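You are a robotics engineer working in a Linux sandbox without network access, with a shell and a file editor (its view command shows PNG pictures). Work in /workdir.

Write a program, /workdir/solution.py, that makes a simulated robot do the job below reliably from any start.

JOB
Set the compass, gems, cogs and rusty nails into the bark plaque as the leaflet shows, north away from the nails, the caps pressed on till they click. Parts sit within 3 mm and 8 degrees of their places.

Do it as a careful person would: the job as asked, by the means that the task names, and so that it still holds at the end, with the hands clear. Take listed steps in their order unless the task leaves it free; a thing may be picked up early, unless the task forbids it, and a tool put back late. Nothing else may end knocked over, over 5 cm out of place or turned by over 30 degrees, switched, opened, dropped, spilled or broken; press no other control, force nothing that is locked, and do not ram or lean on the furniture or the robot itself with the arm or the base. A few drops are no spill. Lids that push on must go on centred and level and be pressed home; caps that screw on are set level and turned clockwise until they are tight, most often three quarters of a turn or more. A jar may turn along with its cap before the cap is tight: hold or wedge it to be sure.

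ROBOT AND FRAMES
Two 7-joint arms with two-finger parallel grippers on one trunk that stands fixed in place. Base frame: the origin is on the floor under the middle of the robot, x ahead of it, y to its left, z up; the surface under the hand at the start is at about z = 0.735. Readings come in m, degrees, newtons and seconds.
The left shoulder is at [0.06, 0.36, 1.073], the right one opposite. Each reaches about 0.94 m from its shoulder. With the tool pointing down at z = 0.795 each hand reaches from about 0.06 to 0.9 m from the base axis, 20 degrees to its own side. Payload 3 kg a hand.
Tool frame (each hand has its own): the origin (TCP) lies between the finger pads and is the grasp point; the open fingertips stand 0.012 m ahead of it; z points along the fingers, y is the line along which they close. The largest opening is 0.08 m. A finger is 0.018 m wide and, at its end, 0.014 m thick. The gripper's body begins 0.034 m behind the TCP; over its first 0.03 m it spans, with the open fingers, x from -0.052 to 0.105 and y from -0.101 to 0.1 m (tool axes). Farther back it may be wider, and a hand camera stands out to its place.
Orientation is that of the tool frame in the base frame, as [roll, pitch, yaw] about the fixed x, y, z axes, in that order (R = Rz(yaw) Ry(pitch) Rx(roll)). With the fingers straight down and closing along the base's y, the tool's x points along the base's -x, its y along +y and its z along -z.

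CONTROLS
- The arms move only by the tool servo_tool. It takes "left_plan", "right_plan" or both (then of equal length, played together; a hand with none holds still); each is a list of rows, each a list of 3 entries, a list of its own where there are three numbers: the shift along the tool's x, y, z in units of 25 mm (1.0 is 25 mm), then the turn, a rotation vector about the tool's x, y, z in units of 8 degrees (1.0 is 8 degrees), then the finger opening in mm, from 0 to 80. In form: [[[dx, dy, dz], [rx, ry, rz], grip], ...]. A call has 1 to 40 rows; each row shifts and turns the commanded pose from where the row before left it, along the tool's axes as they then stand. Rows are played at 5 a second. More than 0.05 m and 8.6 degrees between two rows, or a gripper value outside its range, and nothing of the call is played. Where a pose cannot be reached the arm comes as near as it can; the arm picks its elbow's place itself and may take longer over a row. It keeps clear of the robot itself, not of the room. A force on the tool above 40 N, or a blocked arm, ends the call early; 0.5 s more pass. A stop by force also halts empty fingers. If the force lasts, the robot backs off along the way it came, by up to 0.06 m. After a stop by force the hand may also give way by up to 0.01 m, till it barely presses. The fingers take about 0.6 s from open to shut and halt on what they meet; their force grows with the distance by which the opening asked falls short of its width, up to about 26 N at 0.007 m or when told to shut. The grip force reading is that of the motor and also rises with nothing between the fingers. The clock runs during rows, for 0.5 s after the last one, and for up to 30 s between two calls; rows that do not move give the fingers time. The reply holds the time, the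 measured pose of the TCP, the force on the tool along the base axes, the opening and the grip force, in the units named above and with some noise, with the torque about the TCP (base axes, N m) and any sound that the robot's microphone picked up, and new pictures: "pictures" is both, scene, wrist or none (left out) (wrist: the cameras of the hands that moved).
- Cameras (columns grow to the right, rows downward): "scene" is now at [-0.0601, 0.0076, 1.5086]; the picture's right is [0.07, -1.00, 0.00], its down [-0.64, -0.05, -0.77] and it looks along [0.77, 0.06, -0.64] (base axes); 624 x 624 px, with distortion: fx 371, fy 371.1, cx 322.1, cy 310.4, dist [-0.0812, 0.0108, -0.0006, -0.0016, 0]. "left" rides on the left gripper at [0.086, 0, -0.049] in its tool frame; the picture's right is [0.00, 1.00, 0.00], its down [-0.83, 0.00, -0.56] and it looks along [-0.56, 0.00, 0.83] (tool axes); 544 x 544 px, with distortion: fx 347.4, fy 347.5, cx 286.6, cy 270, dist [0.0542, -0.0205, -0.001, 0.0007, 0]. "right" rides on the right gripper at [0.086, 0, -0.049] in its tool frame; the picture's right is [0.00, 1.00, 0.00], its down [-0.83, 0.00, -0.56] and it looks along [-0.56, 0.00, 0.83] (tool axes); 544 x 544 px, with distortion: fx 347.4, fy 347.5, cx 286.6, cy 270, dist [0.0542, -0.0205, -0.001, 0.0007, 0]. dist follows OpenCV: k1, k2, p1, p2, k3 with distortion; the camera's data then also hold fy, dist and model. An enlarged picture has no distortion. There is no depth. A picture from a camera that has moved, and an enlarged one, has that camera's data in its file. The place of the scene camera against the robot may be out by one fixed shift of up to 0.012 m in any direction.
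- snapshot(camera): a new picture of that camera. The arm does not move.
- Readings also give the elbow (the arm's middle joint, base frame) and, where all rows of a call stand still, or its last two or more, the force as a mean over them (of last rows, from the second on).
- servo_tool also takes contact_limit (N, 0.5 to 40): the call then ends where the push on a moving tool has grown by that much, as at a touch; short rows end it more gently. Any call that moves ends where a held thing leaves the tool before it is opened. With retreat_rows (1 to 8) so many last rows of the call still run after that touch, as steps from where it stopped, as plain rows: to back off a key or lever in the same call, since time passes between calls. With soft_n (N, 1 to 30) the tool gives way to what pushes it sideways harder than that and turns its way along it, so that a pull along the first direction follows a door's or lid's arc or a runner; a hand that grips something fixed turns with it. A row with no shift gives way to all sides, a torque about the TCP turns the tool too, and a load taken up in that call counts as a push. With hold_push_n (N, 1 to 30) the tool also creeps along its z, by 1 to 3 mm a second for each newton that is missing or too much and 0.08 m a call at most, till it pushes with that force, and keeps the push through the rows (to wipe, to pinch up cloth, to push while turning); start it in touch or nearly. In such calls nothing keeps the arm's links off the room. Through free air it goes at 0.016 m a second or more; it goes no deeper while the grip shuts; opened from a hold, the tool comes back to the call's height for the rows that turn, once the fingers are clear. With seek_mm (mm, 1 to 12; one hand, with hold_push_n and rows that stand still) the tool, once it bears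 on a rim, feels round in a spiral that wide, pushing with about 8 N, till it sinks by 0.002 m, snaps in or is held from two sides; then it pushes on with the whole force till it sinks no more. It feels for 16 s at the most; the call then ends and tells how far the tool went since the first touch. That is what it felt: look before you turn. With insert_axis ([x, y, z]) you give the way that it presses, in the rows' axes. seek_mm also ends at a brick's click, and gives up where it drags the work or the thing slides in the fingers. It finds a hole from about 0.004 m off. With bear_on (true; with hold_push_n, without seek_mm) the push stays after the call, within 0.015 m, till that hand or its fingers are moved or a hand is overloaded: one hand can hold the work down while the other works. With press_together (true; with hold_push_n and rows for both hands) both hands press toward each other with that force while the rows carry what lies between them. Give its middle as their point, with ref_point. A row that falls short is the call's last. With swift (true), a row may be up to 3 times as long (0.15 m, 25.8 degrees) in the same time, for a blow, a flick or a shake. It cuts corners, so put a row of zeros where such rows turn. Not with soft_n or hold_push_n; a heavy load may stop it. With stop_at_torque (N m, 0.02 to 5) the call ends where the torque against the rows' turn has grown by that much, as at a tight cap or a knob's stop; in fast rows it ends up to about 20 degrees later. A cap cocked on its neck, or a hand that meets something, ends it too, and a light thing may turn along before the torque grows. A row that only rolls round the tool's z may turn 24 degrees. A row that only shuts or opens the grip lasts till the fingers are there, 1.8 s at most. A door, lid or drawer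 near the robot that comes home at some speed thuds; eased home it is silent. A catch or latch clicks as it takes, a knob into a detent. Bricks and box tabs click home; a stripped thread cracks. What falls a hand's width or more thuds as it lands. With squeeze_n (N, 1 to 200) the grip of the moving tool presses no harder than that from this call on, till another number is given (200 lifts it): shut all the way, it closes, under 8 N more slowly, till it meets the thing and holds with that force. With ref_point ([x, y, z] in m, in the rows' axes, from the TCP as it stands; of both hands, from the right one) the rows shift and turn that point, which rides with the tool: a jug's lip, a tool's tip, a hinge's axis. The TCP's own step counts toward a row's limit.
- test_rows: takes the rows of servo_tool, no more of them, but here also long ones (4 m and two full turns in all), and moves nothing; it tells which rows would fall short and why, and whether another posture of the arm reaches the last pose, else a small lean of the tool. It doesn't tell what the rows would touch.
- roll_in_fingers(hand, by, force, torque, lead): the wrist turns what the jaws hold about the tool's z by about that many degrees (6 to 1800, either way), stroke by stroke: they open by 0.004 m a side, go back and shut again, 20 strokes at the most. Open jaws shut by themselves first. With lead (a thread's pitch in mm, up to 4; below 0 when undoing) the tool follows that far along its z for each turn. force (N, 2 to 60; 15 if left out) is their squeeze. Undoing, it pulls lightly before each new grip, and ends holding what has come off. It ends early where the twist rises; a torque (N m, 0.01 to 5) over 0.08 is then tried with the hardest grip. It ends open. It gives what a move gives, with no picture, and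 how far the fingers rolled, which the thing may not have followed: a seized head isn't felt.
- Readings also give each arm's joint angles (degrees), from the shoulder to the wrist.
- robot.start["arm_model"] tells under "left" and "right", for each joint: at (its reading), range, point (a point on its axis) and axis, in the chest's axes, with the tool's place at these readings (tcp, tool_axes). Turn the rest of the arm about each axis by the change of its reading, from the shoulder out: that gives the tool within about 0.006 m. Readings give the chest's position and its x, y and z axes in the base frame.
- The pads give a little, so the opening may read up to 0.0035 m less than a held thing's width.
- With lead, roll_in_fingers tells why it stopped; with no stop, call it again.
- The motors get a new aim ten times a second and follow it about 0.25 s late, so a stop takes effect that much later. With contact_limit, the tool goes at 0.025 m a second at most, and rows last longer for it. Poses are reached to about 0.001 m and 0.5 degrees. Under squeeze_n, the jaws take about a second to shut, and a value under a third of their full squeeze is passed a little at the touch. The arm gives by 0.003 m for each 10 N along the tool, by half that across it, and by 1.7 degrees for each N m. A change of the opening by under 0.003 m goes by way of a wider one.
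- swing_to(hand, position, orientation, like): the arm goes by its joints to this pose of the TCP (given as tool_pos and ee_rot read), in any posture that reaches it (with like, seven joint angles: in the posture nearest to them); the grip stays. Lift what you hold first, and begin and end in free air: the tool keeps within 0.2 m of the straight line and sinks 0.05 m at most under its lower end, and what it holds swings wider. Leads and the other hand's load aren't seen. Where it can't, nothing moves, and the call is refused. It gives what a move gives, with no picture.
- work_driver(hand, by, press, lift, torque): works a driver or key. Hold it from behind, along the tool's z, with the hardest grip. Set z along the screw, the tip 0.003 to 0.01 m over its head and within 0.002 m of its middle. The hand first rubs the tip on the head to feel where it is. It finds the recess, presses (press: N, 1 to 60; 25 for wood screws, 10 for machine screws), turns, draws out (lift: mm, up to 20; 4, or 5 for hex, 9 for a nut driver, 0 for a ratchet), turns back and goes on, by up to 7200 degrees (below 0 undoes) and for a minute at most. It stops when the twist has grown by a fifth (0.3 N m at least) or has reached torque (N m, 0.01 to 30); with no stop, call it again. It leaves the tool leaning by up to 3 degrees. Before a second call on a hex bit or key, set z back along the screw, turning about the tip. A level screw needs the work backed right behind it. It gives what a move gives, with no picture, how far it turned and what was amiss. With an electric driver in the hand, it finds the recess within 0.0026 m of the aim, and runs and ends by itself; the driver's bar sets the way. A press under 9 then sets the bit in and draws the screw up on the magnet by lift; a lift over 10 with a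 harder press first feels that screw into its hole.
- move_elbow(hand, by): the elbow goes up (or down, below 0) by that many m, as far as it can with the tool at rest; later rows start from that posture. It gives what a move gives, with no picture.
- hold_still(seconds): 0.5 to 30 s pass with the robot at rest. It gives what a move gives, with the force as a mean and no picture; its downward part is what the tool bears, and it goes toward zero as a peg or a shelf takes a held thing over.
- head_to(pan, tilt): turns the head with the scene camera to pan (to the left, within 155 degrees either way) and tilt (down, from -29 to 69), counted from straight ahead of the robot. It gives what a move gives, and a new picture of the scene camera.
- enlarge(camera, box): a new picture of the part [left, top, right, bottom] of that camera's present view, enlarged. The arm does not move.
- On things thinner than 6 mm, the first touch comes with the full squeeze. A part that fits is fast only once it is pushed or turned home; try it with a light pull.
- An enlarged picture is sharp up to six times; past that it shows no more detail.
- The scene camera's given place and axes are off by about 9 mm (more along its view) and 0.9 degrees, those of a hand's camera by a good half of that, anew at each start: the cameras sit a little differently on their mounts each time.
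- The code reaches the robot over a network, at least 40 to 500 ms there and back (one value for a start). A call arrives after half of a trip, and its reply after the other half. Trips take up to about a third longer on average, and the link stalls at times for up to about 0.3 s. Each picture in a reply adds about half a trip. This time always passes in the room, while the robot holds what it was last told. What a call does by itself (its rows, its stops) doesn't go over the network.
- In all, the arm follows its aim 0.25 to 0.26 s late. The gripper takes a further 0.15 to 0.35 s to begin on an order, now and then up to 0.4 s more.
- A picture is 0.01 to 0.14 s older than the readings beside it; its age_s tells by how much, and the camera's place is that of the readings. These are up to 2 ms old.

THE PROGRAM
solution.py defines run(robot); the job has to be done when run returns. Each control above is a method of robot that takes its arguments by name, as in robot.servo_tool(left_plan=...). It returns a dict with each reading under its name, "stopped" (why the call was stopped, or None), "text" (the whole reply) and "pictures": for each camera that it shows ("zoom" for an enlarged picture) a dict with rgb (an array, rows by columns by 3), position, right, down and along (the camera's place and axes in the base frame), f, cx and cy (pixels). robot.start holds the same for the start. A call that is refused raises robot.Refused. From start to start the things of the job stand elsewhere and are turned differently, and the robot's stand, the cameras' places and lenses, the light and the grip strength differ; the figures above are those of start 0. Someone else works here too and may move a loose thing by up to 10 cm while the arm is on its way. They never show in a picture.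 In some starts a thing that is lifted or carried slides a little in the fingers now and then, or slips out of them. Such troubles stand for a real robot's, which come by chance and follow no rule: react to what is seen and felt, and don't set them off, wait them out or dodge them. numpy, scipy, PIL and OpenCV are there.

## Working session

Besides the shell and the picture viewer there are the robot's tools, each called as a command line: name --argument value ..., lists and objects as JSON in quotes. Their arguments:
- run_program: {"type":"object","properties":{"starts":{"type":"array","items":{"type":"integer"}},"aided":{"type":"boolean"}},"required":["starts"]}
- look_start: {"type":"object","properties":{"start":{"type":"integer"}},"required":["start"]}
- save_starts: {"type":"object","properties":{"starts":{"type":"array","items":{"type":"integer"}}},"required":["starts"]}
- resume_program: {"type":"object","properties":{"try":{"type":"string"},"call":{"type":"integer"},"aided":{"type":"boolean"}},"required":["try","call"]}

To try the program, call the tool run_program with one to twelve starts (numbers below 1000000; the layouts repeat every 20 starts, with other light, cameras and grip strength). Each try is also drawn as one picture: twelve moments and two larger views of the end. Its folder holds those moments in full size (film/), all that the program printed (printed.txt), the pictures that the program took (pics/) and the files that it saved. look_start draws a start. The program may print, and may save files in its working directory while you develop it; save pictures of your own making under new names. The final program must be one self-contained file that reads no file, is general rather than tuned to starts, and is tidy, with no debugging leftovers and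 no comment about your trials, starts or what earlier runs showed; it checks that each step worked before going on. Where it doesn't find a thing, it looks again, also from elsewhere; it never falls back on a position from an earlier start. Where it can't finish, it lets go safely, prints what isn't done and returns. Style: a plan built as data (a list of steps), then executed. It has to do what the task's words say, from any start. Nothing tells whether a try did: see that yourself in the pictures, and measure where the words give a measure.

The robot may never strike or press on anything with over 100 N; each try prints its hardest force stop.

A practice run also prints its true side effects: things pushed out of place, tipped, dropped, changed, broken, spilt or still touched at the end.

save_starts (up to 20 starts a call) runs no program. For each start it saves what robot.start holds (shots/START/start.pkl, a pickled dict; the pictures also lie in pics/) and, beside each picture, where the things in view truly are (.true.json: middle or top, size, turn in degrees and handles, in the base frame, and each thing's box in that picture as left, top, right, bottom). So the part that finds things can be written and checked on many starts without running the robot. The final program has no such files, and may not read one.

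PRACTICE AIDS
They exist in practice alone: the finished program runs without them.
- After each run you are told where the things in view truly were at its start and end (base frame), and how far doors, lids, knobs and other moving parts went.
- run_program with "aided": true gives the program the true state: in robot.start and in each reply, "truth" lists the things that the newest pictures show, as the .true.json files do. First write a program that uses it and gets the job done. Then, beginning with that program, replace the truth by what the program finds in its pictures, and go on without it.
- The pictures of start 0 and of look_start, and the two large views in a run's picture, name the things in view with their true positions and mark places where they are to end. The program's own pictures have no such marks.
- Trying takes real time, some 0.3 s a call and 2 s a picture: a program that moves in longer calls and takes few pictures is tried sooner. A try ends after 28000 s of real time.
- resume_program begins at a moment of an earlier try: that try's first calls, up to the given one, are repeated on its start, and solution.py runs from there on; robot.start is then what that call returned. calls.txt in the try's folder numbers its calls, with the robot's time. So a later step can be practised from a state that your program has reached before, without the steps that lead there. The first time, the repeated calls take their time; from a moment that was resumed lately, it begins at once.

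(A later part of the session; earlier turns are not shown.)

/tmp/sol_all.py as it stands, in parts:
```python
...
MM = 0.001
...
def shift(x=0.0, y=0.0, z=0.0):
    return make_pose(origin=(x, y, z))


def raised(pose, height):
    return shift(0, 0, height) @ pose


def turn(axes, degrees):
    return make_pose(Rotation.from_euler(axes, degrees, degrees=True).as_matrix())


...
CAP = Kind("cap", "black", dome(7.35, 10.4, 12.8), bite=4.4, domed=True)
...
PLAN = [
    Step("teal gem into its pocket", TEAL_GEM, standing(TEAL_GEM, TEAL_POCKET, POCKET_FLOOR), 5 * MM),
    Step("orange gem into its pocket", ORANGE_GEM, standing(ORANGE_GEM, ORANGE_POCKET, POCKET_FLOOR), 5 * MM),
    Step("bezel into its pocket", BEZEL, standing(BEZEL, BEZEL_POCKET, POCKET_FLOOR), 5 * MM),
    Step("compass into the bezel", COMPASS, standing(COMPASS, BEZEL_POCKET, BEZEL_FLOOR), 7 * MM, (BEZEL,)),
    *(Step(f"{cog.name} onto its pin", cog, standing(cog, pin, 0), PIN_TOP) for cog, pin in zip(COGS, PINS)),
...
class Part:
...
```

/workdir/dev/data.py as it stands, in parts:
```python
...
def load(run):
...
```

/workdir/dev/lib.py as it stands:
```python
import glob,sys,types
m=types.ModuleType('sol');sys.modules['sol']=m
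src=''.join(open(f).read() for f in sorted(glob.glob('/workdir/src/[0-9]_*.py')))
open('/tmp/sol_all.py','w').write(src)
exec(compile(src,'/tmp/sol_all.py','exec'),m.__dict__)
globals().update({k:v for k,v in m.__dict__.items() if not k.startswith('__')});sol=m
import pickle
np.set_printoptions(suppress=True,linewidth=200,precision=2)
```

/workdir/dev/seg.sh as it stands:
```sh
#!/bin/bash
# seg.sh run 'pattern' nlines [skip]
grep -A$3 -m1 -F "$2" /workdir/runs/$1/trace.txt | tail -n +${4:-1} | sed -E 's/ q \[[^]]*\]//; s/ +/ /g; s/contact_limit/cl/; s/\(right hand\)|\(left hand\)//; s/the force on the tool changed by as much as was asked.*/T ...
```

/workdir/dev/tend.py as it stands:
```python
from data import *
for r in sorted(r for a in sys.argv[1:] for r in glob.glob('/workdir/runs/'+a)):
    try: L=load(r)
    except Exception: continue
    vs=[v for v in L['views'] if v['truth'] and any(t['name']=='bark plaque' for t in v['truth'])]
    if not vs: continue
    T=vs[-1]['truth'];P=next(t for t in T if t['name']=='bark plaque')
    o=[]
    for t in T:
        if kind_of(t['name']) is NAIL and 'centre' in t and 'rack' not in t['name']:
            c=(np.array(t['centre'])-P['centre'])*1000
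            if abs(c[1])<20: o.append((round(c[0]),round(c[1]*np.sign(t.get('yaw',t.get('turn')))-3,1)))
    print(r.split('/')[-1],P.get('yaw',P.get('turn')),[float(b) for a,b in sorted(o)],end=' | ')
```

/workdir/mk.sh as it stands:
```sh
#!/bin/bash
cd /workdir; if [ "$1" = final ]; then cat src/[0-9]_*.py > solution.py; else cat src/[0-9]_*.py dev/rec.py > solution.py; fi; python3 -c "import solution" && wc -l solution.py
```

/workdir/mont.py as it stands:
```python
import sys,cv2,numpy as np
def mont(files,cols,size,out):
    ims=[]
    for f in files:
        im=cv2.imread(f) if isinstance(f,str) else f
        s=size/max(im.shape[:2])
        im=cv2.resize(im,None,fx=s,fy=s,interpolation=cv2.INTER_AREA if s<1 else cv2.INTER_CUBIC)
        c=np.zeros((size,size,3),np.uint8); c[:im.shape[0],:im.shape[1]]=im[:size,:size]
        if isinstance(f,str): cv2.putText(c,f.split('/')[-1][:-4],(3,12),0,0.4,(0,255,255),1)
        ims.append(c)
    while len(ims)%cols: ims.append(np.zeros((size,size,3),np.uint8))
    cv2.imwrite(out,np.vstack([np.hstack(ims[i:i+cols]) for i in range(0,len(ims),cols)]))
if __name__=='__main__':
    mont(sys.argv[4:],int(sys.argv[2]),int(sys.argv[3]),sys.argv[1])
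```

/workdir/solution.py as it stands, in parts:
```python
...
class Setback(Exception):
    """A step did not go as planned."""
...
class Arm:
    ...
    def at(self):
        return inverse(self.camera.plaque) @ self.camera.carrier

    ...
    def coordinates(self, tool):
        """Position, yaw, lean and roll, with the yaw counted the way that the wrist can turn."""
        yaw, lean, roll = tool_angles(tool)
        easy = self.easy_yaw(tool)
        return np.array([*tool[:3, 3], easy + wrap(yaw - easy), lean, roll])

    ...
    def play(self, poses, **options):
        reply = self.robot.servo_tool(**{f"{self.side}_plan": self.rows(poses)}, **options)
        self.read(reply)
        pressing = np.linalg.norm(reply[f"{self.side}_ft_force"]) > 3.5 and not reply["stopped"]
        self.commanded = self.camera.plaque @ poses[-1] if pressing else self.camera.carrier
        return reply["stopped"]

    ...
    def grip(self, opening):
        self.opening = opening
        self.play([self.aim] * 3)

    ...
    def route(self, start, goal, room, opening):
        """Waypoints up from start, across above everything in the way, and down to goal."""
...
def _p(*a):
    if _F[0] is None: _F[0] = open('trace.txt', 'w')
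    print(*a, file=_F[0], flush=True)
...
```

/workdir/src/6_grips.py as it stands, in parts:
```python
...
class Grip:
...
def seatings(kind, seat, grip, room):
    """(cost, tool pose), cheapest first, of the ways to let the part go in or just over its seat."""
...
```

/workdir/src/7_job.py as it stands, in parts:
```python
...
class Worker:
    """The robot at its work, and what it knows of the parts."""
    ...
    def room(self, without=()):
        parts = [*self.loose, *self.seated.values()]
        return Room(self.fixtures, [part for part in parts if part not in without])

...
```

```bash
cd /workdir/dev; python3 anom.py '028_*' | cut -c1-150; python3 tend.py '027*' '028*'; echo; grep -v '^   \.' ../runs/028_start40/trace.txt | grep 'large cog' | sed -E 's/ +/ /g' | cut -c1-150
```

```text
== 028_start40 END t 838.5 cpu 124.593712782 zooms 125
  large cog onto its pin #0 t=245.8 call=143
     < seated_fit large cog [ 7.4 27.8 4.2] T0 yaw-85 s0.89 | err [ 0.4 -0.2 0.2] T0 yaw-85.0 off [-0.6 -0.3 0.2] ok=False [0.1s z48]
     < seated_fit large cog [ 7.5 27.6 4.2] T0 yaw-85 s0.78 | err [ 0.5 -0.4 0.2] T0 yaw-85.0 off [-0.1 -0.4 0.2] ok=False [0.2s z50]
     < seated_fit large cog [ 7.5 27.8 4.1] T0 yaw-85 s0.78 | err [ 0.5 -0.2 0.1] T0 yaw-85.0 off [-0.2 -0.2 0.1] ok=False [0.3s z52]
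  large cog onto its pin #1 t=317.5 call=181
  nail into the south groove #0 t=656.6 call=388
     < held_fit nail [-92.6 5.6 33.6] T1 yaw90 s0.64 | err [-0.6 2.6 0.6] T1 yaw90.0 moved [ 2.5 -0.1 0.1] 0.7deg [0.1s z108]
  nail into the south groove #1 t=719.6 call=425
     < choose NONE [13.7s z115]
  nail into the south groove #2 t=770.2 call=437
      id nail [-91.6 19.4 2.9] T1 yaw90 s0.79 | err [-0.6 3.4 2.9] T0 yaw90.0 [0.5s z116]
     < choose left [-94.2 79.4 9.9 -85.5 14.5 18.6] style (105.0, 2.5, 66.0) open 14 direct=True [16.1s z117]
     < held_fit nail [-90.5 16.4 45.1] T0 yaw90 s0.45 | err [ 0.5 -0.6 0.1] T0 yaw89.0 moved [-0. -0. 0.] 0.5deg [0.1s z119]
     < held_fit nail [-91.3 4.2 32.6] T0 yaw90 s0.40 | err [0.7 0.2 0.6] T18 yaw89.0 moved [0. 0.3 0. ] 0.2deg [0.1s z121]
== 028_start50 END t 616.8 cpu 61.813213659 zooms 110
  cap onto the pin of the large cog #0 t=334.1 call=235
     < held_fit cap [ 9.1 28.3 40.2] T0 yaw-0 s0.64 | err [-0.9 1.3 0.2] T0 yaw55.0 moved [-0. -0. 1.4] 0.4deg [0.1s z68]
  cap onto the pin of the medium cog #1 t=404.9 call=287
== 028_start51 END t 678.8 cpu 55.413632736 zooms 119
  small cog onto its pin #0 t=317.1 call=211
     < seated_fit small cog [-16. -39. 4.3] T1 yaw-84 s0.88 | err [ 0. -0. 0.3] T0 yaw76.0 off [1.2 0.1 0.3] ok=False [0.1s z62]
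     < seated_fit small cog [-16.2 -39.3 4.7] T1 yaw-84 s0.76 | err [-0.2 -0.3 0.7] T0 yaw76.0 off [ 0.6 -0.1 0.7] ok=False [0.1s z64]
     < seated_fit small cog [-16.2 -39.3 4.6] T0 yaw-84 s0.78 | err [-0.2 -0.3 0.6] T0 yaw76.0 off [ 0.6 -0. 0.6] ok=False [0.2s z66]
  small cog onto its pin #1 t=367.1 call=250
== 028_start52 END t 730.4 cpu 94.249836248 zooms 113
  cap onto the pin of the small cog #0 t=427.0 call=292
      id cap [-155.4 137.9 -30.6] T59 yaw153 s0.75 | err [ 2.6 -1.1 1.4] T115 yaw90.0 [0.3s z77]
     < choose left [-157.7 138.7 -24.5 -180. 0. 0. ] style (0.0, 0.0, 0.0) open 26 direct=False [16.1s z77]
     < held_fit cap [-157.1 139.2 14.2] T115 yaw153 s0.68 | err [ 0.9 -0.8 0.2] T112 yaw92.0 moved [ 0. -0.6 -1.3] 0.2deg [0.1s z79]
  cap onto the pin of the small cog #1 t=490.1 call=321
     < choose left [-112.7 119.6 -6.2 -111.4 46.5 -0. ] style (-45.0, 1.2, 3.0) open 23 direct=False [19.6s z82]
     < held_fit cap [-112. 121.9 28.6] T90 yaw166 s0.61 | err [-1. -2.1 -3.4] T90 yaw158.0 moved [-3.1 -0.1 0.9] 0.6deg [0.1s z84]
  cap onto the pin of the small cog #2 t=553.0 call=349
== 028_start56 END t 720.7 cpu 112.285958484 zooms 120
  bezel into its pocket #0 t=137.8 call=85
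     ! attempt the brass bezel slipped out of the fingers
  bezel into its pocket #1 t=166.6 call=107
      id brass bezel [ -66.4 -121.6 -16.6] T0 yaw-0 s0.46 | err [-0.4 0.4 -0.6] T0 yaw57.0 [0.7s z35]
  compass into the bezel #0 t=222.3 call=136
     < held_fit compass [ 71.2 -11.5 35.1] T1 yaw-82 s0.73 | err [ 0.2 -0.5 0.1] T1 yaw-81.0 moved [0. 0.1 0.7] 7.9deg [0.3s z46]
  cap onto the pin of the medium cog #0 t=407.3 call=279
     < choose left [-157.8 179.6 -24.9 -180. 0. 0. ] style (0.0, 0.0, -6.0) open 23 direct=False [14.9s z77]
     < held_fit cap [-151.2 180.7 13.3] T85 yaw0 s0.33 | err [ 0.8 -0.3 0.3] T88 yaw-96.0 moved [ 0. -0.3 -0.8] 0.0deg [0.1s z79]
  cap onto the pin of the medium cog #1 t=468.1 call=309
     < choose left [-111.9 116.5 -5.7 -120.7 42.5 -0. ] style (-45.0, 1.2, 3.0) open 23 direct=False [10.3s z82]
  cap onto the pin of the medium cog #2 t=518.4 call=336
== 028_start57 END t 885.9 cpu 137.377776891 zooms 115
  orange gem into its pocket #0 t=130.0 call=66
     < choose right [-204.2 -14.9 -20.2 13.3 37.1 -0. ] style (-52.5, 0.0, 3.0) open 30 direct=False [52.4s z24]
  orange gem into its pocket #1 t=222.0 call=97
  bezel into its pocket #0 t=261.4 call=126
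      SEEK the right tool went since the first touch: [0.0021, -0.001, -0.0043] stopped in row 6 (right hand): it sank and bears again, or is held fro
     < seated_fit brass bezel [ 73.8 -11.3 1.2] T0 yaw-90 s0.74 | err [-0.2 -0.3 0.2] T0 yaw130.0 off [ 2.5 1.6 -0.2] ok=False [0.1s z40]
  compass into the bezel #0 t=322.4 call=161
     < choose right [ 83. -116. -2.2 28.3 -7.5 0. ] style (-7.5, 0.0, 0.0) open 53 direct=False [8.4s z43]
  compass into the bezel #1 t=379.1 call=188
     < held_fit compass [ 72.1 -11. 33.3] T2 yaw-86 s0.70 | err [ 0.1 -1. -0.7] T3 yaw-87.0 moved [ 0.3 -0.3 2.7] 4.2deg [0.3s z51]
  cap onto the pin of the large cog #0 t=598.5 call=317
      SEEK the left tool went since the first touch: [-0.003, 0.0009, 0.0002] stopped in row 6 (left hand): it sank and bears again, or is held from t
== 028_start58 END t 811.0 cpu 82.364001584 zooms 128
  bezel into its pocket #0 t=159.3 call=92
     ! attempt the left arm stopped in row 9 (left hand): the held thing left the tool; the commanded pose is now the measured one
  bezel into its pocket #1 t=196.3 call=120
     ! attempt the brass bezel is no longer where it was
  bezel into its pocket #2 t=228.7 call=140
  large cog onto its pin #0 t=341.2 call=205
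     ! attempt the right arm stopped in row 9 (right hand): the held thing left the tool; the commanded pose is now the measured one
  large cog onto its pin #1 t=387.1 call=236
== 028_start59 END t 698.6 cpu 51.365876333 zooms 110
  large cog onto its pin #0 t=246.6 call=150
      SEEK the left tool went since the first touch: [-0.0046, -0.0001, -0.0001]
     < seated_fit large cog [ 4.7 27.7 4.2] T0 yaw-91 s0.90 | err [-0.3 -0.3 0.2] T0 yaw-91.0 off [-3.7 0.2 0.2] ok=False [0.1s z48]
  cap onto the pin of the medium cog #0 t=446.0 call=273
     ! attempt the cap is no longer where it was
  cap onto the pin of the medium cog #1 t=467.5 call=291
027_start42 -90.0 [1.0, -2.0, 1.0] | 027_start43 -90.0 [0.0, -1.0, 0.0] | 027_start45 -90.0 [2.0, -1.0, -1.0] | 027_start55 -90.0 [0.0, 0.0, 0.0] | 027_start66 -89.0 [-1.0, 0.0, -0.0] | 027_start69 -90.0 [-1.0, 0.0, 1.0] | 028_start40 -90.0 [0.0, -0.0, -1.0] | 028_start50 -90.0 [-0.0, -1.0, -0.0] | 028_start51 -90.0 [0.0, 0.0, -1.0] | 028_start52 -90.0 [-0.0, -1.0, -0.0] | 028_start56 -90.0 [0.0, -0.0, 0.0] | 028_start57 -90.0 [-2.0, 0.0, -1.0] | 028_start58 -90.0 [-1.0, 0.0, 0.0] | 028_start59 -89.0 [-2.0, 1.0, -2.0] | 
 large cog [-157. 53.9 -23.8] T34 yaw22 s0.81 | err [-1. -0.1 1.2] T35 yaw22.0
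> attempt ======== large cog onto its pin #0 t=245.8 call=143
 id large cog [-155.7 54.6 -25.4] T34 yaw22 s0.92 | err [ 0.3 0.6 -0.4] T35 yaw22.0 [3.5s z42]
 id large cog [-155.8 54.7 -25.1] T35 yaw22 s0.92 | err [ 0.2 0.7 -0.1] T35 yaw22.0 [6.7s z43]
< held_fit large cog [-155.2 54.3 20. ] T35 yaw22 s0.93 | err [ 0.8 -0.7 0. ] T35 yaw22.0 moved [ 0.1 0.2 -0.1] 0.7deg [0.3s z45]
< held_fit large cog [ 8.3 28.3 39.8] T0 yaw-90 s0.91 | err [0.3 0.3 0.8] T0 yaw-90.0 moved [0. 0. 0.] 0.1deg [0.3s z47]
< seated_fit large cog [ 7.4 27.8 4.2] T0 yaw-85 s0.89 | err [ 0.4 -0.2 0.2] T0 yaw-85.0 off [-0.6 -0.3 0.2] ok=False [0.1s z48]
< seated_fit large cog [ 7.5 27.6 4.2] T0 yaw-85 s0.78 | err [ 0.5 -0.4 0.2] T0 yaw-85.0 off [-0.1 -0.4 0.2] ok=False [0.2s z50]
< seated_fit large cog [ 7.5 27.8 4.1] T0 yaw-85 s0.78 | err [ 0.5 -0.2 0.1] T0 yaw-85.0 off [-0.2 -0.2 0.1] ok=False [0.3s z52]
> attempt ======== large cog onto its pin #1 t=317.5 call=181
 id large cog [ 7.5 28. 4.3] T0 yaw-85 s0.91 | err [ 0.5 -0. 0.3] T0 yaw-85.0 [0.2s z54]
 id large cog [ 7.5 27.9 4.1] T0 yaw-85 s0.76 | err [ 0.5 -0.1 0.1] T0 yaw-85.0 [3.7s z55]
> attempt ======== cap onto the pin of the large cog #0 t=426.9 call=245
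```

```bash
cd /workdir/dev; grep -v '^   \.' ../runs/028_start50/trace.txt | grep -A9 -m1 'medium cog #0' | sed -E 's/ +/ /g' | cut -c1-150; cat e_cap.py; grep -c "contact_limit': 24" ../runs/02[0-9]*/trace.txt | grep -v ':0'; grep 'attempt ====' ../runs/028_start58/trace.txt | grep cap
```

```text
> attempt ======== cap onto the pin of the medium cog #0 t=372.7 call=263
 id cap [ 87.6 81.3 -15.7] T0 yaw0 s0.85 | err [-0.4 0.3 -0.7] T0 yaw-32.0 [0.1s z69]
 id cap [ 87.8 81.1 -15.9] T0 yaw0 s0.77 | err [-0.2 0.1 -0.9] T0 yaw-32.0 [0.4s z70]
< choose left [ 87.8 81.1 -8.3 -72. 0. 0. ] style (0.0, 0.0, 0.0) open 23 direct=True [0.1s z70]
< held_fit cap [87. 80.7 29.5] T0 yaw0 s0.73 | err [ 0. -0.3 -0.5] T0 yaw-32.0 moved [ 0. -0.3 -0.4] 0.1deg [0.1s z72]
< plaque_drift [ 0.8 -0.8] -0.07 [0.0s z73]
> put_down 
> attempt ======== cap onto the pin of the medium cog #1 t=404.9 call=287
 id cap [-109.7 120.1 -15.6] T0 yaw-0 s0.85 | err [-0.7 -0.9 -0.6] T0 yaw-19.0 [0.1s z74]
 id cap [-109.7 120.3 -15.7] T0 yaw0 s0.80 | err [-0.7 -0.7 -0.7] T0 yaw-19.0 [0.4s z75]
def script(w):
    w.arm=w.arms[0] if w.arms[0].at[2,3]<.2 else w.arms[1]
    w.use(None)
    w.first_views=[w.head.view(p,.19) for p in HEAD_LOOKS]
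    w.fixtures.append(find_leaflet(w.first_views[1]))
    for st in PLAN[:9]: w.seated[st]=Part(st.kind,st.seat,1)
    w.do(PLAN[9]);print(PLAN[9] in w.seated)
> attempt ======== cap onto the pin of the large cog #0 t=541.8 call=328
> attempt ======== cap onto the pin of the medium cog #0 t=587.4 call=357
> attempt ======== cap onto the pin of the small cog #0 t=625.6 call=385
```

```bash
cd /workdir/dev; cat > t50.py <<'E'
from data import *
class Fake:
    Refused=KeyError
    def __init__(s,n): s.start=pickle.load(open(f'/workdir/shots/{n}/start.pkl','rb'))
    def test_rows(s,**k): return {'text':''}
w=Worker(Fake(10))
for a in w.arms: a.camera.plaque=shift(.622,-.025,.775);a.park=lambda room:None
w.arm=a
for dz in (0,.3,.6):
  for st in PLAN[:8]: w.seated[st]=Part(st.kind,raised(st.seat,dz*MM),1)
  print(dz,[(hz,len(s),round(s[0][0],1) if s else None) for hz in (8,7.6,7.2,6.8,6.4,6,5.6) for s in [seatings(CAP,PLAN[8].seat,Grip(a,None,shift(0,0,hz*MM)@turn('x',180),()),w.room())]])
E
python3 t50.py;  grep -E 'seated_fit (medium|large|small)' ../runs/028_start50/trace.txt | head -4| sed -E 's/ +/ /g' | cut -c1-150; bash seg.sh 028_start50 'pin of the medium cog #0' 24 | grep ' se ' | tail -6
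```

```text
0 [(8, 18, np.float64(0.0)), (7.6, 18, np.float64(0.0)), (7.2, 18, np.float64(0.0)), (6.8, 18, np.float64(0.1)), (6.4, 18, np.float64(0.7)), (6, 18, np.float64(1.6)), (5.6, 0, None)]
0.3 [(8, 18, np.float64(0.0)), (7.6, 18, np.float64(0.0)), (7.2, 18, np.float64(0.1)), (6.8, 18, np.float64(0.5)), (6.4, 18, np.float64(1.4)), (6, 0, None), (5.6, 0, None)]
0.6 [(8, 18, np.float64(0.0)), (7.6, 18, np.float64(0.0)), (7.2, 18, np.float64(0.4)), (6.8, 18, np.float64(1.1)), (6.4, 18, np.float64(2.3)), (6, 0, None), (5.6, 0, None)]
< seated_fit large cog [ 8.4 28.3 4.3] T0 yaw-90 s0.92 | err [ 0.4 -0.7 0.3] T0 yaw-90.0 off [0.3 0.4 0.3] ok=True [0.1s z48]
< seated_fit medium cog [ -0.7 -11.1 4.2] T0 yaw-90 s0.93 | err [ 0.3 -0.1 0.2] T0 yaw-90.0 off [0. 0.1 0.2] ok=True [0.1s z55]
< seated_fit small cog [-16.1 -38.2 4.3] T1 yaw-90 s0.86 | err [-0.1 -0.2 0.3] T0 yaw-50.0 off [ 0.7 -0. 0.3] ok=True [0.1s z62]
 . 399.2 l se 6 {'cl': 3} [0.5128, 0.0957, 0.7652] [-179.8, 0.1, 120.1] w 0.0142 F [0.7, -0.4, -0.5] stopped in row 6 : TOUCH
 . 400.2 l se 2 {} [0.5129, 0.0957, 0.7652] [-179.8, 0.1, 120.1] w 0.0142 F [0.7, 0.7, 0.3]
 . 401.8 l se 3 {} [0.5128, 0.0956, 0.7652] [-179.8, 0.1, 120.1] w 0.0213 F [0.7, 0.1, -0.6]
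 . 403.5 l se 6 {'cl': 8} [0.5128, 0.0962, 0.781] [-179.8, 0.1, 120.1] w 0.0213 F [0.5, -0.8, 0.5]
 . 404.9 l se 4 {} [0.5124, 0.0956, 0.8164] [-179.8, 0.1, 120.1] w 0.0213 F [-0.1, -0.2, -0.5]
 . 406.8 l se 3 {} [0.507, 0.1008, 0.8426] [179.9, 0.1, 119.7] w 0.0799 F [-0.2, 0.6, 0.5]
```

```bash
cd /workdir; cat > dev/stress.py <<'E'

# ======== DEV: drops made by opening the fingers, and a skipped press
_carry0=Worker.carry; _creep0=Arm.creep; _S={'done':set(),'rng':None,'press':0}
def _carry(self,releases,height):
    if _S['rng'] is None: _S['rng']=np.random.default_rng(int(abs(self.robot.start['left_tool_pos'][0])*1e4+self.robot.start['pictures']['scene']['f']*10))
    n=len(self.seated); rng=_S['rng']; arm=self.arm
    if self.held and releases and height!=0.03 and n not in _S['done']:
        _S['done'].add(n)
        if rng.random()<0.55:
            yaw=arm.coordinates(arm.aim)[3]
            tool=min(releases,key=lambda r:r[0]+abs(arm.coordinates(r[1])[3]-yaw)/250)[1]
            path=arm.path(arm.route(arm.aim,raised(tool,height),self.room(),arm.width),0.02)
            d=np.array([np.linalg.norm((p-tool)[:2,3]) for p in path]); k=int(abs(d-rng.uniform(0.0,0.11)).argmin())
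            arm.play(path[:k+1]); _p('! attempt DROP at',arm.at[:3,3]*1000)
            arm.grip(arm.width+0.008); arm.grip(0)
            raise Setback('dropped')
    return _carry0(self,releases,height)
def _creep(self,goal,limit=4.0,stride=2*MM):
    if limit==16:
        _S['press']+=1
        if _S['press']==2: _p('! attempt SKIP PRESS'); return False
    return _creep0(self,goal,limit,stride)
Worker.carry=_carry; Arm.creep=_creep
E
./mk.sh; cat dev/stress.py >> solution.py
```

```text
1916 solution.py
```

run_program --starts '[45,51,28,34]' --aided true

```text
start 45: the program ran to its end; ended at 1348 s after 724 calls; force stops 0; side effects: none; picture: runs/029_start45/film.png
truly, at the start (base frame, m): brass bezel middle [0.584, -0.306, 0.759], turned -25.0 degrees; large compass middle [0.683, -0.171, 0.761], turned 19.0 degrees; teal resin gem middle [0.481, -0.077, 0.762], turned 95.0 degrees; orange resin gem middle [0.755, -0.17, 0.762], turned 169.0 degrees; large brass cog middle [0.48, -0.157, 0.757], turned 78.0 degrees; medium copper cog middle [0.687, -0.082, 0.757], turned -92.0 degrees; small steel cog middle [0.507, -0.274, 0.757], turned -33.0 degrees; long rusty nail middle [0.602, 0.225, 0.768], turned -90.0 degrees; long rusty nail middle [0.65, 0.225, 0.768], turned -90.0 degrees; long rusty nail middle [0.698, 0.225, 0.768], turned -90.0 degrees; black dome cap middle [0.511, 0.237, 0.76], turned 107.0 degrees; black dome cap middle [0.534, 0.349, 0.76], turned -44.0 degrees; black dome cap middle [0.439, 0.175, 0.742], turned 43.0 degrees; bark plaque middle [0.622, 0.025, 0.772], turned -90.0 degrees; plaque work board middle [0.627, 0.025, 0.751], turned -90.0 degrees; folded blue t-shirt middle [0.664, -0.524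, 0.764], turned -89.0 degrees
truly, at the end (base frame, m): brass bezel middle [0.695, 0.013, 0.776], turned -81.0 degrees; large compass middle [0.695, 0.013, 0.784], turned -90.0 degrees; teal resin gem middle [0.681, 0.061, 0.779], turned 28.0 degrees; orange resin gem middle [0.65, -0.016, 0.779], turned 167.0 degrees; large brass cog middle [0.631, 0.053, 0.779], turned -90.0 degrees; medium copper cog middle [0.621, 0.013, 0.779], turned -91.0 degrees; small steel cog middle [0.606, -0.014, 0.779], turned -50.0 degrees; long rusty nail middle [0.573, 0.028, 0.775], turned 89.0 degrees; long rusty nail middle [0.552, 0.022, 0.775], turned -90.0 degrees; long rusty nail middle [0.531, 0.028, 0.775], turned 90.0 degrees; black dome cap middle [0.622, 0.013, 0.791], turned 45.0 degrees; black dome cap middle [0.631, 0.053, 0.79], turned -63.0 degrees; black dome cap middle [0.605, -0.013, 0.79], turned 24.0 degrees; blue work t-shirt middle [0.629, 0.552, 0.785], its own corners (two of the hem, then the upper outer ends) [[0.586, 0.453, 0.741], [0.604, 0.485, 0.74], [0.669, 0.455, 0.769], [0.654, 0.455, 0.743]], the middle of its top edge [0.65, 0.61, 0.818], 12% lying open; washing basket middle [0.635, 0.555, 0.777], turned -180.0 degrees; folded blue t-shirt middle [0.664, -0.524, 0.764], turned -89.0 degrees
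teal gem into its pocket: dropped
bezel into its pocket: dropped
compass into the bezel: dropped
medium cog onto its pin: dropped
cap onto the pin of the medium cog: dropped
nail into the south groove: dropped
The plaque is complete.

start 51: the program ran to its end; ended at 1935 s after 1047 calls; force stops 0; side effects: none; picture: runs/029_start51/film.png
truly, at the start (base frame, m): brass bezel middle [0.676, -0.195, 0.759], turned -22.0 degrees; large compass middle [0.625, -0.095, 0.761], turned -159.0 degrees; teal resin gem middle [0.692, -0.009, 0.762], turned -145.0 degrees; orange resin gem middle [0.448, 0.196, 0.744], turned 65.0 degrees; large brass cog middle [0.444, -0.092, 0.739], turned -4.0 degrees; medium copper cog middle [0.759, -0.024, 0.757], turned -174.0 degrees; small steel cog middle [0.58, -0.225, 0.757], turned 93.0 degrees; long rusty nail middle [0.602, 0.325, 0.768], turned -90.0 degrees; long rusty nail middle [0.65, 0.325, 0.768], turned -90.0 degrees; long rusty nail middle [0.698, 0.325, 0.768], turned -90.0 degrees; black dome cap middle [0.736, 0.392, 0.76], turned 74.0 degrees; black dome cap middle [0.743, 0.275, 0.76], turned 167.0 degrees; black dome cap middle [0.432, 0.344, 0.742], turned -61.0 degrees; bark plaque middle [0.622, 0.125, 0.772], turned -90.0 degrees; plaque work board middle [0.627, 0.125, 0.751], turned -90.0 degrees; blue work t-shirt middle [0.629, 0.651, 0.785], its own corners (two of the hem, then the upper outer ends) [[0.586, 0.553, 0.741], [0.605, 0.585, 0.74], [0.669, 0.555, 0.769], [0.654, 0.555, 0.743]], the middle of its top edge [0.651, 0.71, 0.818], 12% lying open
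truly, at the end (base frame, m): brass bezel middle [0.693, 0.113, 0.776], turned -23.0 degrees; large compass middle [0.689, 0.1, 0.791], turned -101.0 degrees; teal resin gem middle [0.68, 0.162, 0.779], turned 177.0 degrees; orange resin gem middle [0.65, 0.083, 0.779], turned 58.0 degrees; large brass cog middle [0.63, 0.152, 0.779], turned -90.0 degrees; medium copper cog middle [0.621, 0.113, 0.779], turned 126.0 degrees; small steel cog middle [0.605, 0.086, 0.779], turned 70.0 degrees; long rusty nail middle [0.53, 0.128, 0.775], turned 90.0 degrees; long rusty nail middle [0.551, 0.122, 0.775], turned -90.0 degrees; long rusty nail middle [0.572, 0.127, 0.775], turned 90.0 degrees; black dome cap middle [0.605, 0.086, 0.79], turned 91.0 degrees; black dome cap middle [0.63, 0.152, 0.79], turned 166.0 degrees; black dome cap middle [0.621, 0.113, 0.791], turned -126.0 degrees; blue work t-shirt middle [0.629, 0.651, 0.785], its own corners (two of the hem, then the upper outer ends) [[0.586, 0.553, 0.741], [0.605, 0.585, 0.74], [0.669, 0.555, 0.769], [0.654, 0.555, 0.743]], the middle of its top edge [0.651, 0.71, 0.818], 12% lying open; folded blue t-shirt middle [0.664, -0.424, 0.764], turned -89.0 degrees; washing basket middle [0.635, 0.655, 0.777], turned 180.0 degrees
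teal gem into its pocket: dropped
bezel into its pocket: dropped
compass into the bezel: dropped
compass into the bezel: the compass is no longer where it was
compass into the bezel: the compass cannot be found
large cog onto its pin: the large cog slipped out of the fingers
medium cog onto its pin: dropped
medium cog onto its pin: the fingers met something on the way to the medium cog
medium cog onto its pin: the left arm stopped in row 8 (left hand): the held thing left the tool; the commanded pose is now the measured one
small cog onto its pin: dropped
cap onto the pin of the large cog: dropped
cap onto the pin of the medium cog: dropped
nail into the north groove: dropped
nail into the south groove: dropped
bezel into its pocket: the brass bezel cannot be found
bezel into its pocket: the brass bezel cannot be found
Not done: bezel into its pocket; compass into the bezel

start 28: the program ran to its end; ended at 1430 s after 834 calls; force stops 0; side effects: none; picture: runs/029_start28/film.png
truly, at the start (base frame, m): brass bezel middle [0.542, -0.275, 0.759], turned 38.0 degrees; large compass middle [0.722, -0.238, 0.761], turned -158.0 degrees; teal resin gem middle [0.759, 0.018, 0.762], turned 13.0 degrees; orange resin gem middle [0.433, 0.092, 0.744], turned 129.0 degrees; large brass cog middle [0.684, -0.083, 0.757], turned -136.0 degrees; medium copper cog middle [0.443, -0.019, 0.739], turned 51.0 degrees; small steel cog middle [0.479, -0.18, 0.757], turned 49.0 degrees; long rusty nail middle [0.602, 0.225, 0.768], turned -90.0 degrees; long rusty nail middle [0.65, 0.225, 0.768], turned -90.0 degrees; long rusty nail middle [0.698, 0.225, 0.768], turned -90.0 degrees; black dome cap middle [0.526, 0.124, 0.76], turned 14.0 degrees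; black dome cap middle [0.558, -0.068, 0.76], turned 69.0 degrees; black dome cap middle [0.672, 0.123, 0.76], turned 143.0 degrees; blue work t-shirt middle [0.629, 0.552, 0.785], its own corners (two of the hem, then the upper outer ends) [[0.586, 0.453, 0.741], [0.604, 0.485, 0.74], [0.669, 0.455, 0.769], [0.654, 0.455, 0.743]], the middle of its top edge [0.65, 0.61, 0.818], 12% lying open; bark plaque middle [0.622, 0.025, 0.772], turned -90.0 degrees; washing basket middle [0.635, 0.555, 0.777], turned -180.0 degrees
truly, at the end (base frame, m): brass bezel middle [0.694, 0.014, 0.776], turned 37.0 degrees; large compass middle [0.694, 0.013, 0.784], turned -92.0 degrees; teal resin gem middle [0.68, 0.061, 0.779], turned 11.0 degrees; orange resin gem middle [0.65, -0.016, 0.779], turned 130.0 degrees; large brass cog middle [0.63, 0.054, 0.779], turned -90.0 degrees; medium copper cog middle [0.621, 0.013, 0.779], turned -90.0 degrees; small steel cog middle [0.606, -0.013, 0.779], turned 30.0 degrees; long rusty nail middle [0.573, 0.029, 0.775], turned 90.0 degrees; long rusty nail middle [0.531, 0.027, 0.775], turned 90.0 degrees; long rusty nail middle [0.551, 0.022, 0.775], turned -90.0 degrees; black dome cap middle [0.622, 0.014, 0.791], turned 13.0 degrees; black dome cap middle [0.63, 0.053, 0.79], turned 69.0 degrees; black dome cap middle [0.605, -0.013, 0.79], turned 125.0 degrees; blue work t-shirt middle [0.629, 0.552, 0.785], its own corners (two of the hem, then the upper outer ends) [[0.586, 0.453, 0.741], [0.604, 0.485, 0.74], [0.669, 0.455, 0.769], [0.654, 0.455, 0.743]], the middle of its top edge [0.65, 0.61, 0.818], 12% lying open; washing basket middle [0.635, 0.555, 0.777], turned -180.0 degrees; folded blue t-shirt middle [0.664, -0.524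, 0.764], turned -89.0 degrees
teal gem into its pocket: dropped
orange gem into its pocket: dropped
bezel into its pocket: dropped
compass into the bezel: dropped
compass into the bezel: the compass cannot be found
small cog onto its pin: dropped
nail into the north groove: dropped
nail into the south groove: dropped
bezel into its pocket: the brass bezel cannot be found
bezel into its pocket: the brass bezel cannot be found
Not done: bezel into its pocket; compass into the bezel

start 34: the program ran to its end; ended at 1219 s after 736 calls; force stops 0; side effects: none; picture: runs/029_start34/film.png
truly, at the start (base frame, m): brass bezel middle [0.744, -0.07, 0.759], turned 136.0 degrees; large compass middle [0.657, -0.268, 0.761], turned -88.0 degrees; teal resin gem middle [0.605, -0.289, 0.762], turned 3.0 degrees; orange resin gem middle [0.622, -0.069, 0.762], turned -13.0 degrees; large brass cog middle [0.499, 0.254, 0.757], turned -1.0 degrees; medium copper cog middle [0.518, -0.184, 0.757], turned -45.0 degrees; small steel cog middle [0.667, -0.218, 0.757], turned 17.0 degrees; long rusty nail middle [0.602, 0.275, 0.768], turned -90.0 degrees; long rusty nail middle [0.65, 0.275, 0.768], turned -90.0 degrees; long rusty nail middle [0.698, 0.275, 0.768], turned -90.0 degrees; black dome cap middle [0.729, 0.322, 0.76], turned -77.0 degrees; black dome cap middle [0.458, 0.327, 0.742], turned -56.0 degrees; black dome cap middle [0.759, 0.093, 0.76], turned -93.0 degrees; bark plaque middle [0.622, 0.075, 0.772], turned -90.0 degrees; plaque work board middle [0.627, 0.075, 0.751], turned -90.0 degrees; folded blue t-shirt middle [0.664, -0.474, 0.764], turned -89.0 degrees
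truly, at the end (base frame, m): brass bezel middle [0.694, 0.061, 0.776], turned 136.0 degrees; large compass middle [0.694, 0.061, 0.784], turned -92.0 degrees; teal resin gem middle [0.681, 0.111, 0.779], turned 6.0 degrees; orange resin gem middle [0.649, 0.033, 0.779], turned -12.0 degrees; large brass cog middle [0.63, 0.102, 0.779], turned -90.0 degrees; medium copper cog middle [0.621, 0.062, 0.779], turned -90.0 degrees; small steel cog middle [0.604, 0.035, 0.779], turned 29.0 degrees; long rusty nail middle [0.551, 0.071, 0.775], turned -90.0 degrees; long rusty nail middle [0.53, 0.077, 0.775], turned 90.0 degrees; long rusty nail middle [0.572, 0.076, 0.775], turned 89.0 degrees; black dome cap middle [0.605, 0.035, 0.79], turned -132.0 degrees; black dome cap middle [0.63, 0.102, 0.79], turned -56.0 degrees; black dome cap middle [0.621, 0.062, 0.79], turned -21.0 degrees; blue work t-shirt middle [0.629, 0.602, 0.785], its own corners (two of the hem, then the upper outer ends) [[0.586, 0.503, 0.741], [0.604, 0.535, 0.74], [0.669, 0.505, 0.769], [0.654, 0.505, 0.743]], the middle of its top edge [0.65, 0.66, 0.818], 12% lying open; folded blue t-shirt middle [0.664, -0.474, 0.764], turned -89.0 degrees; washing basket middle [0.635, 0.605, 0.777], turned -180.0 degrees
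teal gem into its pocket: the teal gem is no longer where it was
compass into the bezel: dropped
compass into the bezel: the compass is no longer where it was
large cog onto its pin: dropped
small cog onto its pin: dropped
cap onto the pin of the large cog: dropped
nail into the middle groove: dropped
The plaque is complete.
```

```bash
cd /workdir/dev; for s in 45 28 34; do bash seg.sh 029_start$s 'SKIP PRESS' 9 7 | cut -c1-130; done; grep -v '^   \.' ../runs/029_start51/trace.txt | awk '/medium cog onto its pin #0/{f=1} /small cog onto its pin #0/{f=0} f' | grep -E 'attempt|medium cog|choose' | sed -E 's/ +/ /g' | cut -c1-140 | tail -22
```

```text
 . 944.5 l se 13 {'cl': 4.0} [0.6227, 0.0126, 0.8109] [-179.9, 0.1, 120.3] w 0.0 F [-0.7, -0.8, 1.0] heard: snap stopped in row 12
 . 947.7 l se 12 {'cl': 24} [0.6223, 0.0123, 0.8106] [179.4, 0.0, 119.9] w 0.0 F [-3.2, 4.3, 22.5]
 . 950.1 l se 8 {} [0.6227, 0.0098, 0.8555] [179.2, 0.1, 119.9] w 0.0 F [-0.6, -0.4, -0.9]
> attempt ======== cap onto the pin of the small cog #0 t=950.1 call=521
 . 941.9 r se 13 {'cl': 4.0} [0.6215, 0.0136, 0.8106] [-180.0, 0.1, -90.1] w 0.0 F [-0.4, 0.0, -0.1] heard: snap stopped in row 11
 . 944.7 r se 11 {'cl': 24} [0.6218, 0.0138, 0.8106] [180.0, 0.1, -90.2] w 0.0 F [0.4, -0.5, 2.6] stopped in row 10 : TOUCH
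 . 946.7 r se 7 {} [0.6209, 0.0137, 0.855] [180.0, 0.1, -90.2] w 0.0 F [-0.6, 0.1, 0.6]
> attempt ======== cap onto the pin of the small cog #0 t=946.7 call=538
 . 994.7 l se 13 {'cl': 4.0} [0.6208, 0.062, 0.8107] [-180.0, -0.1, 119.9] w 0.0003 F [0.1, 0.2, 0.9] stopped in row 12 : TOUCH
 . 997.5 l se 11 {'cl': 24} [0.621, 0.0624, 0.8094] [-179.9, -0.1, 119.9] w 0.0003 F [-1.0, 0.7, 2.1] heard: snap stopped in row 1
 . 999.5 l se 7 {} [0.6213, 0.0622, 0.8551] [-180.0, -0.1, 119.9] w 0.0003 F [-0.7, -0.4, -0.8]
> attempt ======== cap onto the pin of the small cog #0 t=999.5 call=579
! attempt dropped
 medium cog [ 10.5 -22.9 13.1] T33 yaw-105 s0.77 | err [-1.5 0.1 1.1] T33 yaw-105.0
> attempt ======== medium cog onto its pin #1 t=1064.5 call=478
 id medium cog [ 11.7 -22.7 12.4] T33 yaw-105 s0.96 | err [-0.3 0.3 0.4] T33 yaw-105.0 [1.0s z149]
 id medium cog [ 12. -22.7 11.8] T33 yaw-105 s0.94 | err [ 0. 0.3 -0.2] T33 yaw-105.0 [1.4s z150]
< choose left [ 16.7 -27.6 19.8 -46.3 40.2 0. ] style (7.5, 1.2, 0.0) open 42 direct=False [4.9s z150]
! attempt the fingers met something on the way to the medium cog
 medium cog [ 10.4 -23.1 13.3] T33 yaw-105 s0.77 | err [-1.6 -0.1 1.3] T33 yaw-105.0
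> attempt ======== medium cog onto its pin #2 t=1111.3 call=499
 id medium cog [ 12.1 -22.5 12.2] T33 yaw-105 s0.96 | err [0.1 0.5 0.2] T33 yaw-105.0 [0.8s z155]
 id medium cog [ 12.2 -22.5 12. ] T33 yaw-105 s0.95 | err [0.2 0.5 0. ] T33 yaw-105.0 [1.5s z156]
< choose left [ 13.7 -25.2 20.8 -28.2 16.2 10. ] style (-15.0, 0.0, 0.0) open 42 direct=False [4.4s z156]
< held_fit medium cog [ 11.8 -23.6 55.9] T32 yaw-105 s0.91 | err [ 0.8 0.4 -0.1] T32 yaw-105.0 moved [ 0.1 0.2 -0.1] 1.0deg [0.2s z158]
! attempt the left arm stopped in row 8 (left hand): the held thing left the tool; the commanded pose is now the measured one
 medium cog [-44.5 -93.9 -18.1] T1 yaw-92 s0.80 | err [ 0.5 0.1 -0.1] T180 yaw124.0
> attempt ======== medium cog onto its pin #3 t=1167.5 call=527
 id medium cog [-44.1 -93.5 -17.9] T0 yaw-92 s0.96 | err [0.9 0.5 0.1] T180 yaw124.0 [0.2s z162]
 id medium cog [-44.1 -93.5 -17.8] T0 yaw-92 s0.90 | err [0.9 0.5 0.2] T180 yaw124.0 [0.2s z163]
< choose left [-44.1 -93.5 -8.5 -92.4 0. 0. ] style (0.0, 0.0, 0.0) open 42 direct=True [0.1s z163]
< held_fit medium cog [-42.6 -93.8 26.7] T0 yaw-92 s0.94 | err [ 0.4 0.2 -0.3] T180 yaw124.0 moved [0. 0.1 0.1] 0.2deg [0.2s z165]
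< held_fit medium cog [ 0.3 -13.8 41.3] T0 yaw-90 s0.93 | err [0.3 0.2 0.3] T180 yaw126.0 moved [0. 0. 0.] 0.1deg [0.3s z167]
< seated_fit medium cog [ -0.8 -11.7 4.2] T0 yaw-90 s0.91 | err [0.2 0.3 0.2] T180 yaw126.0 off [-0.5 0.3 0.2] ok=True [0.1s z168]
```

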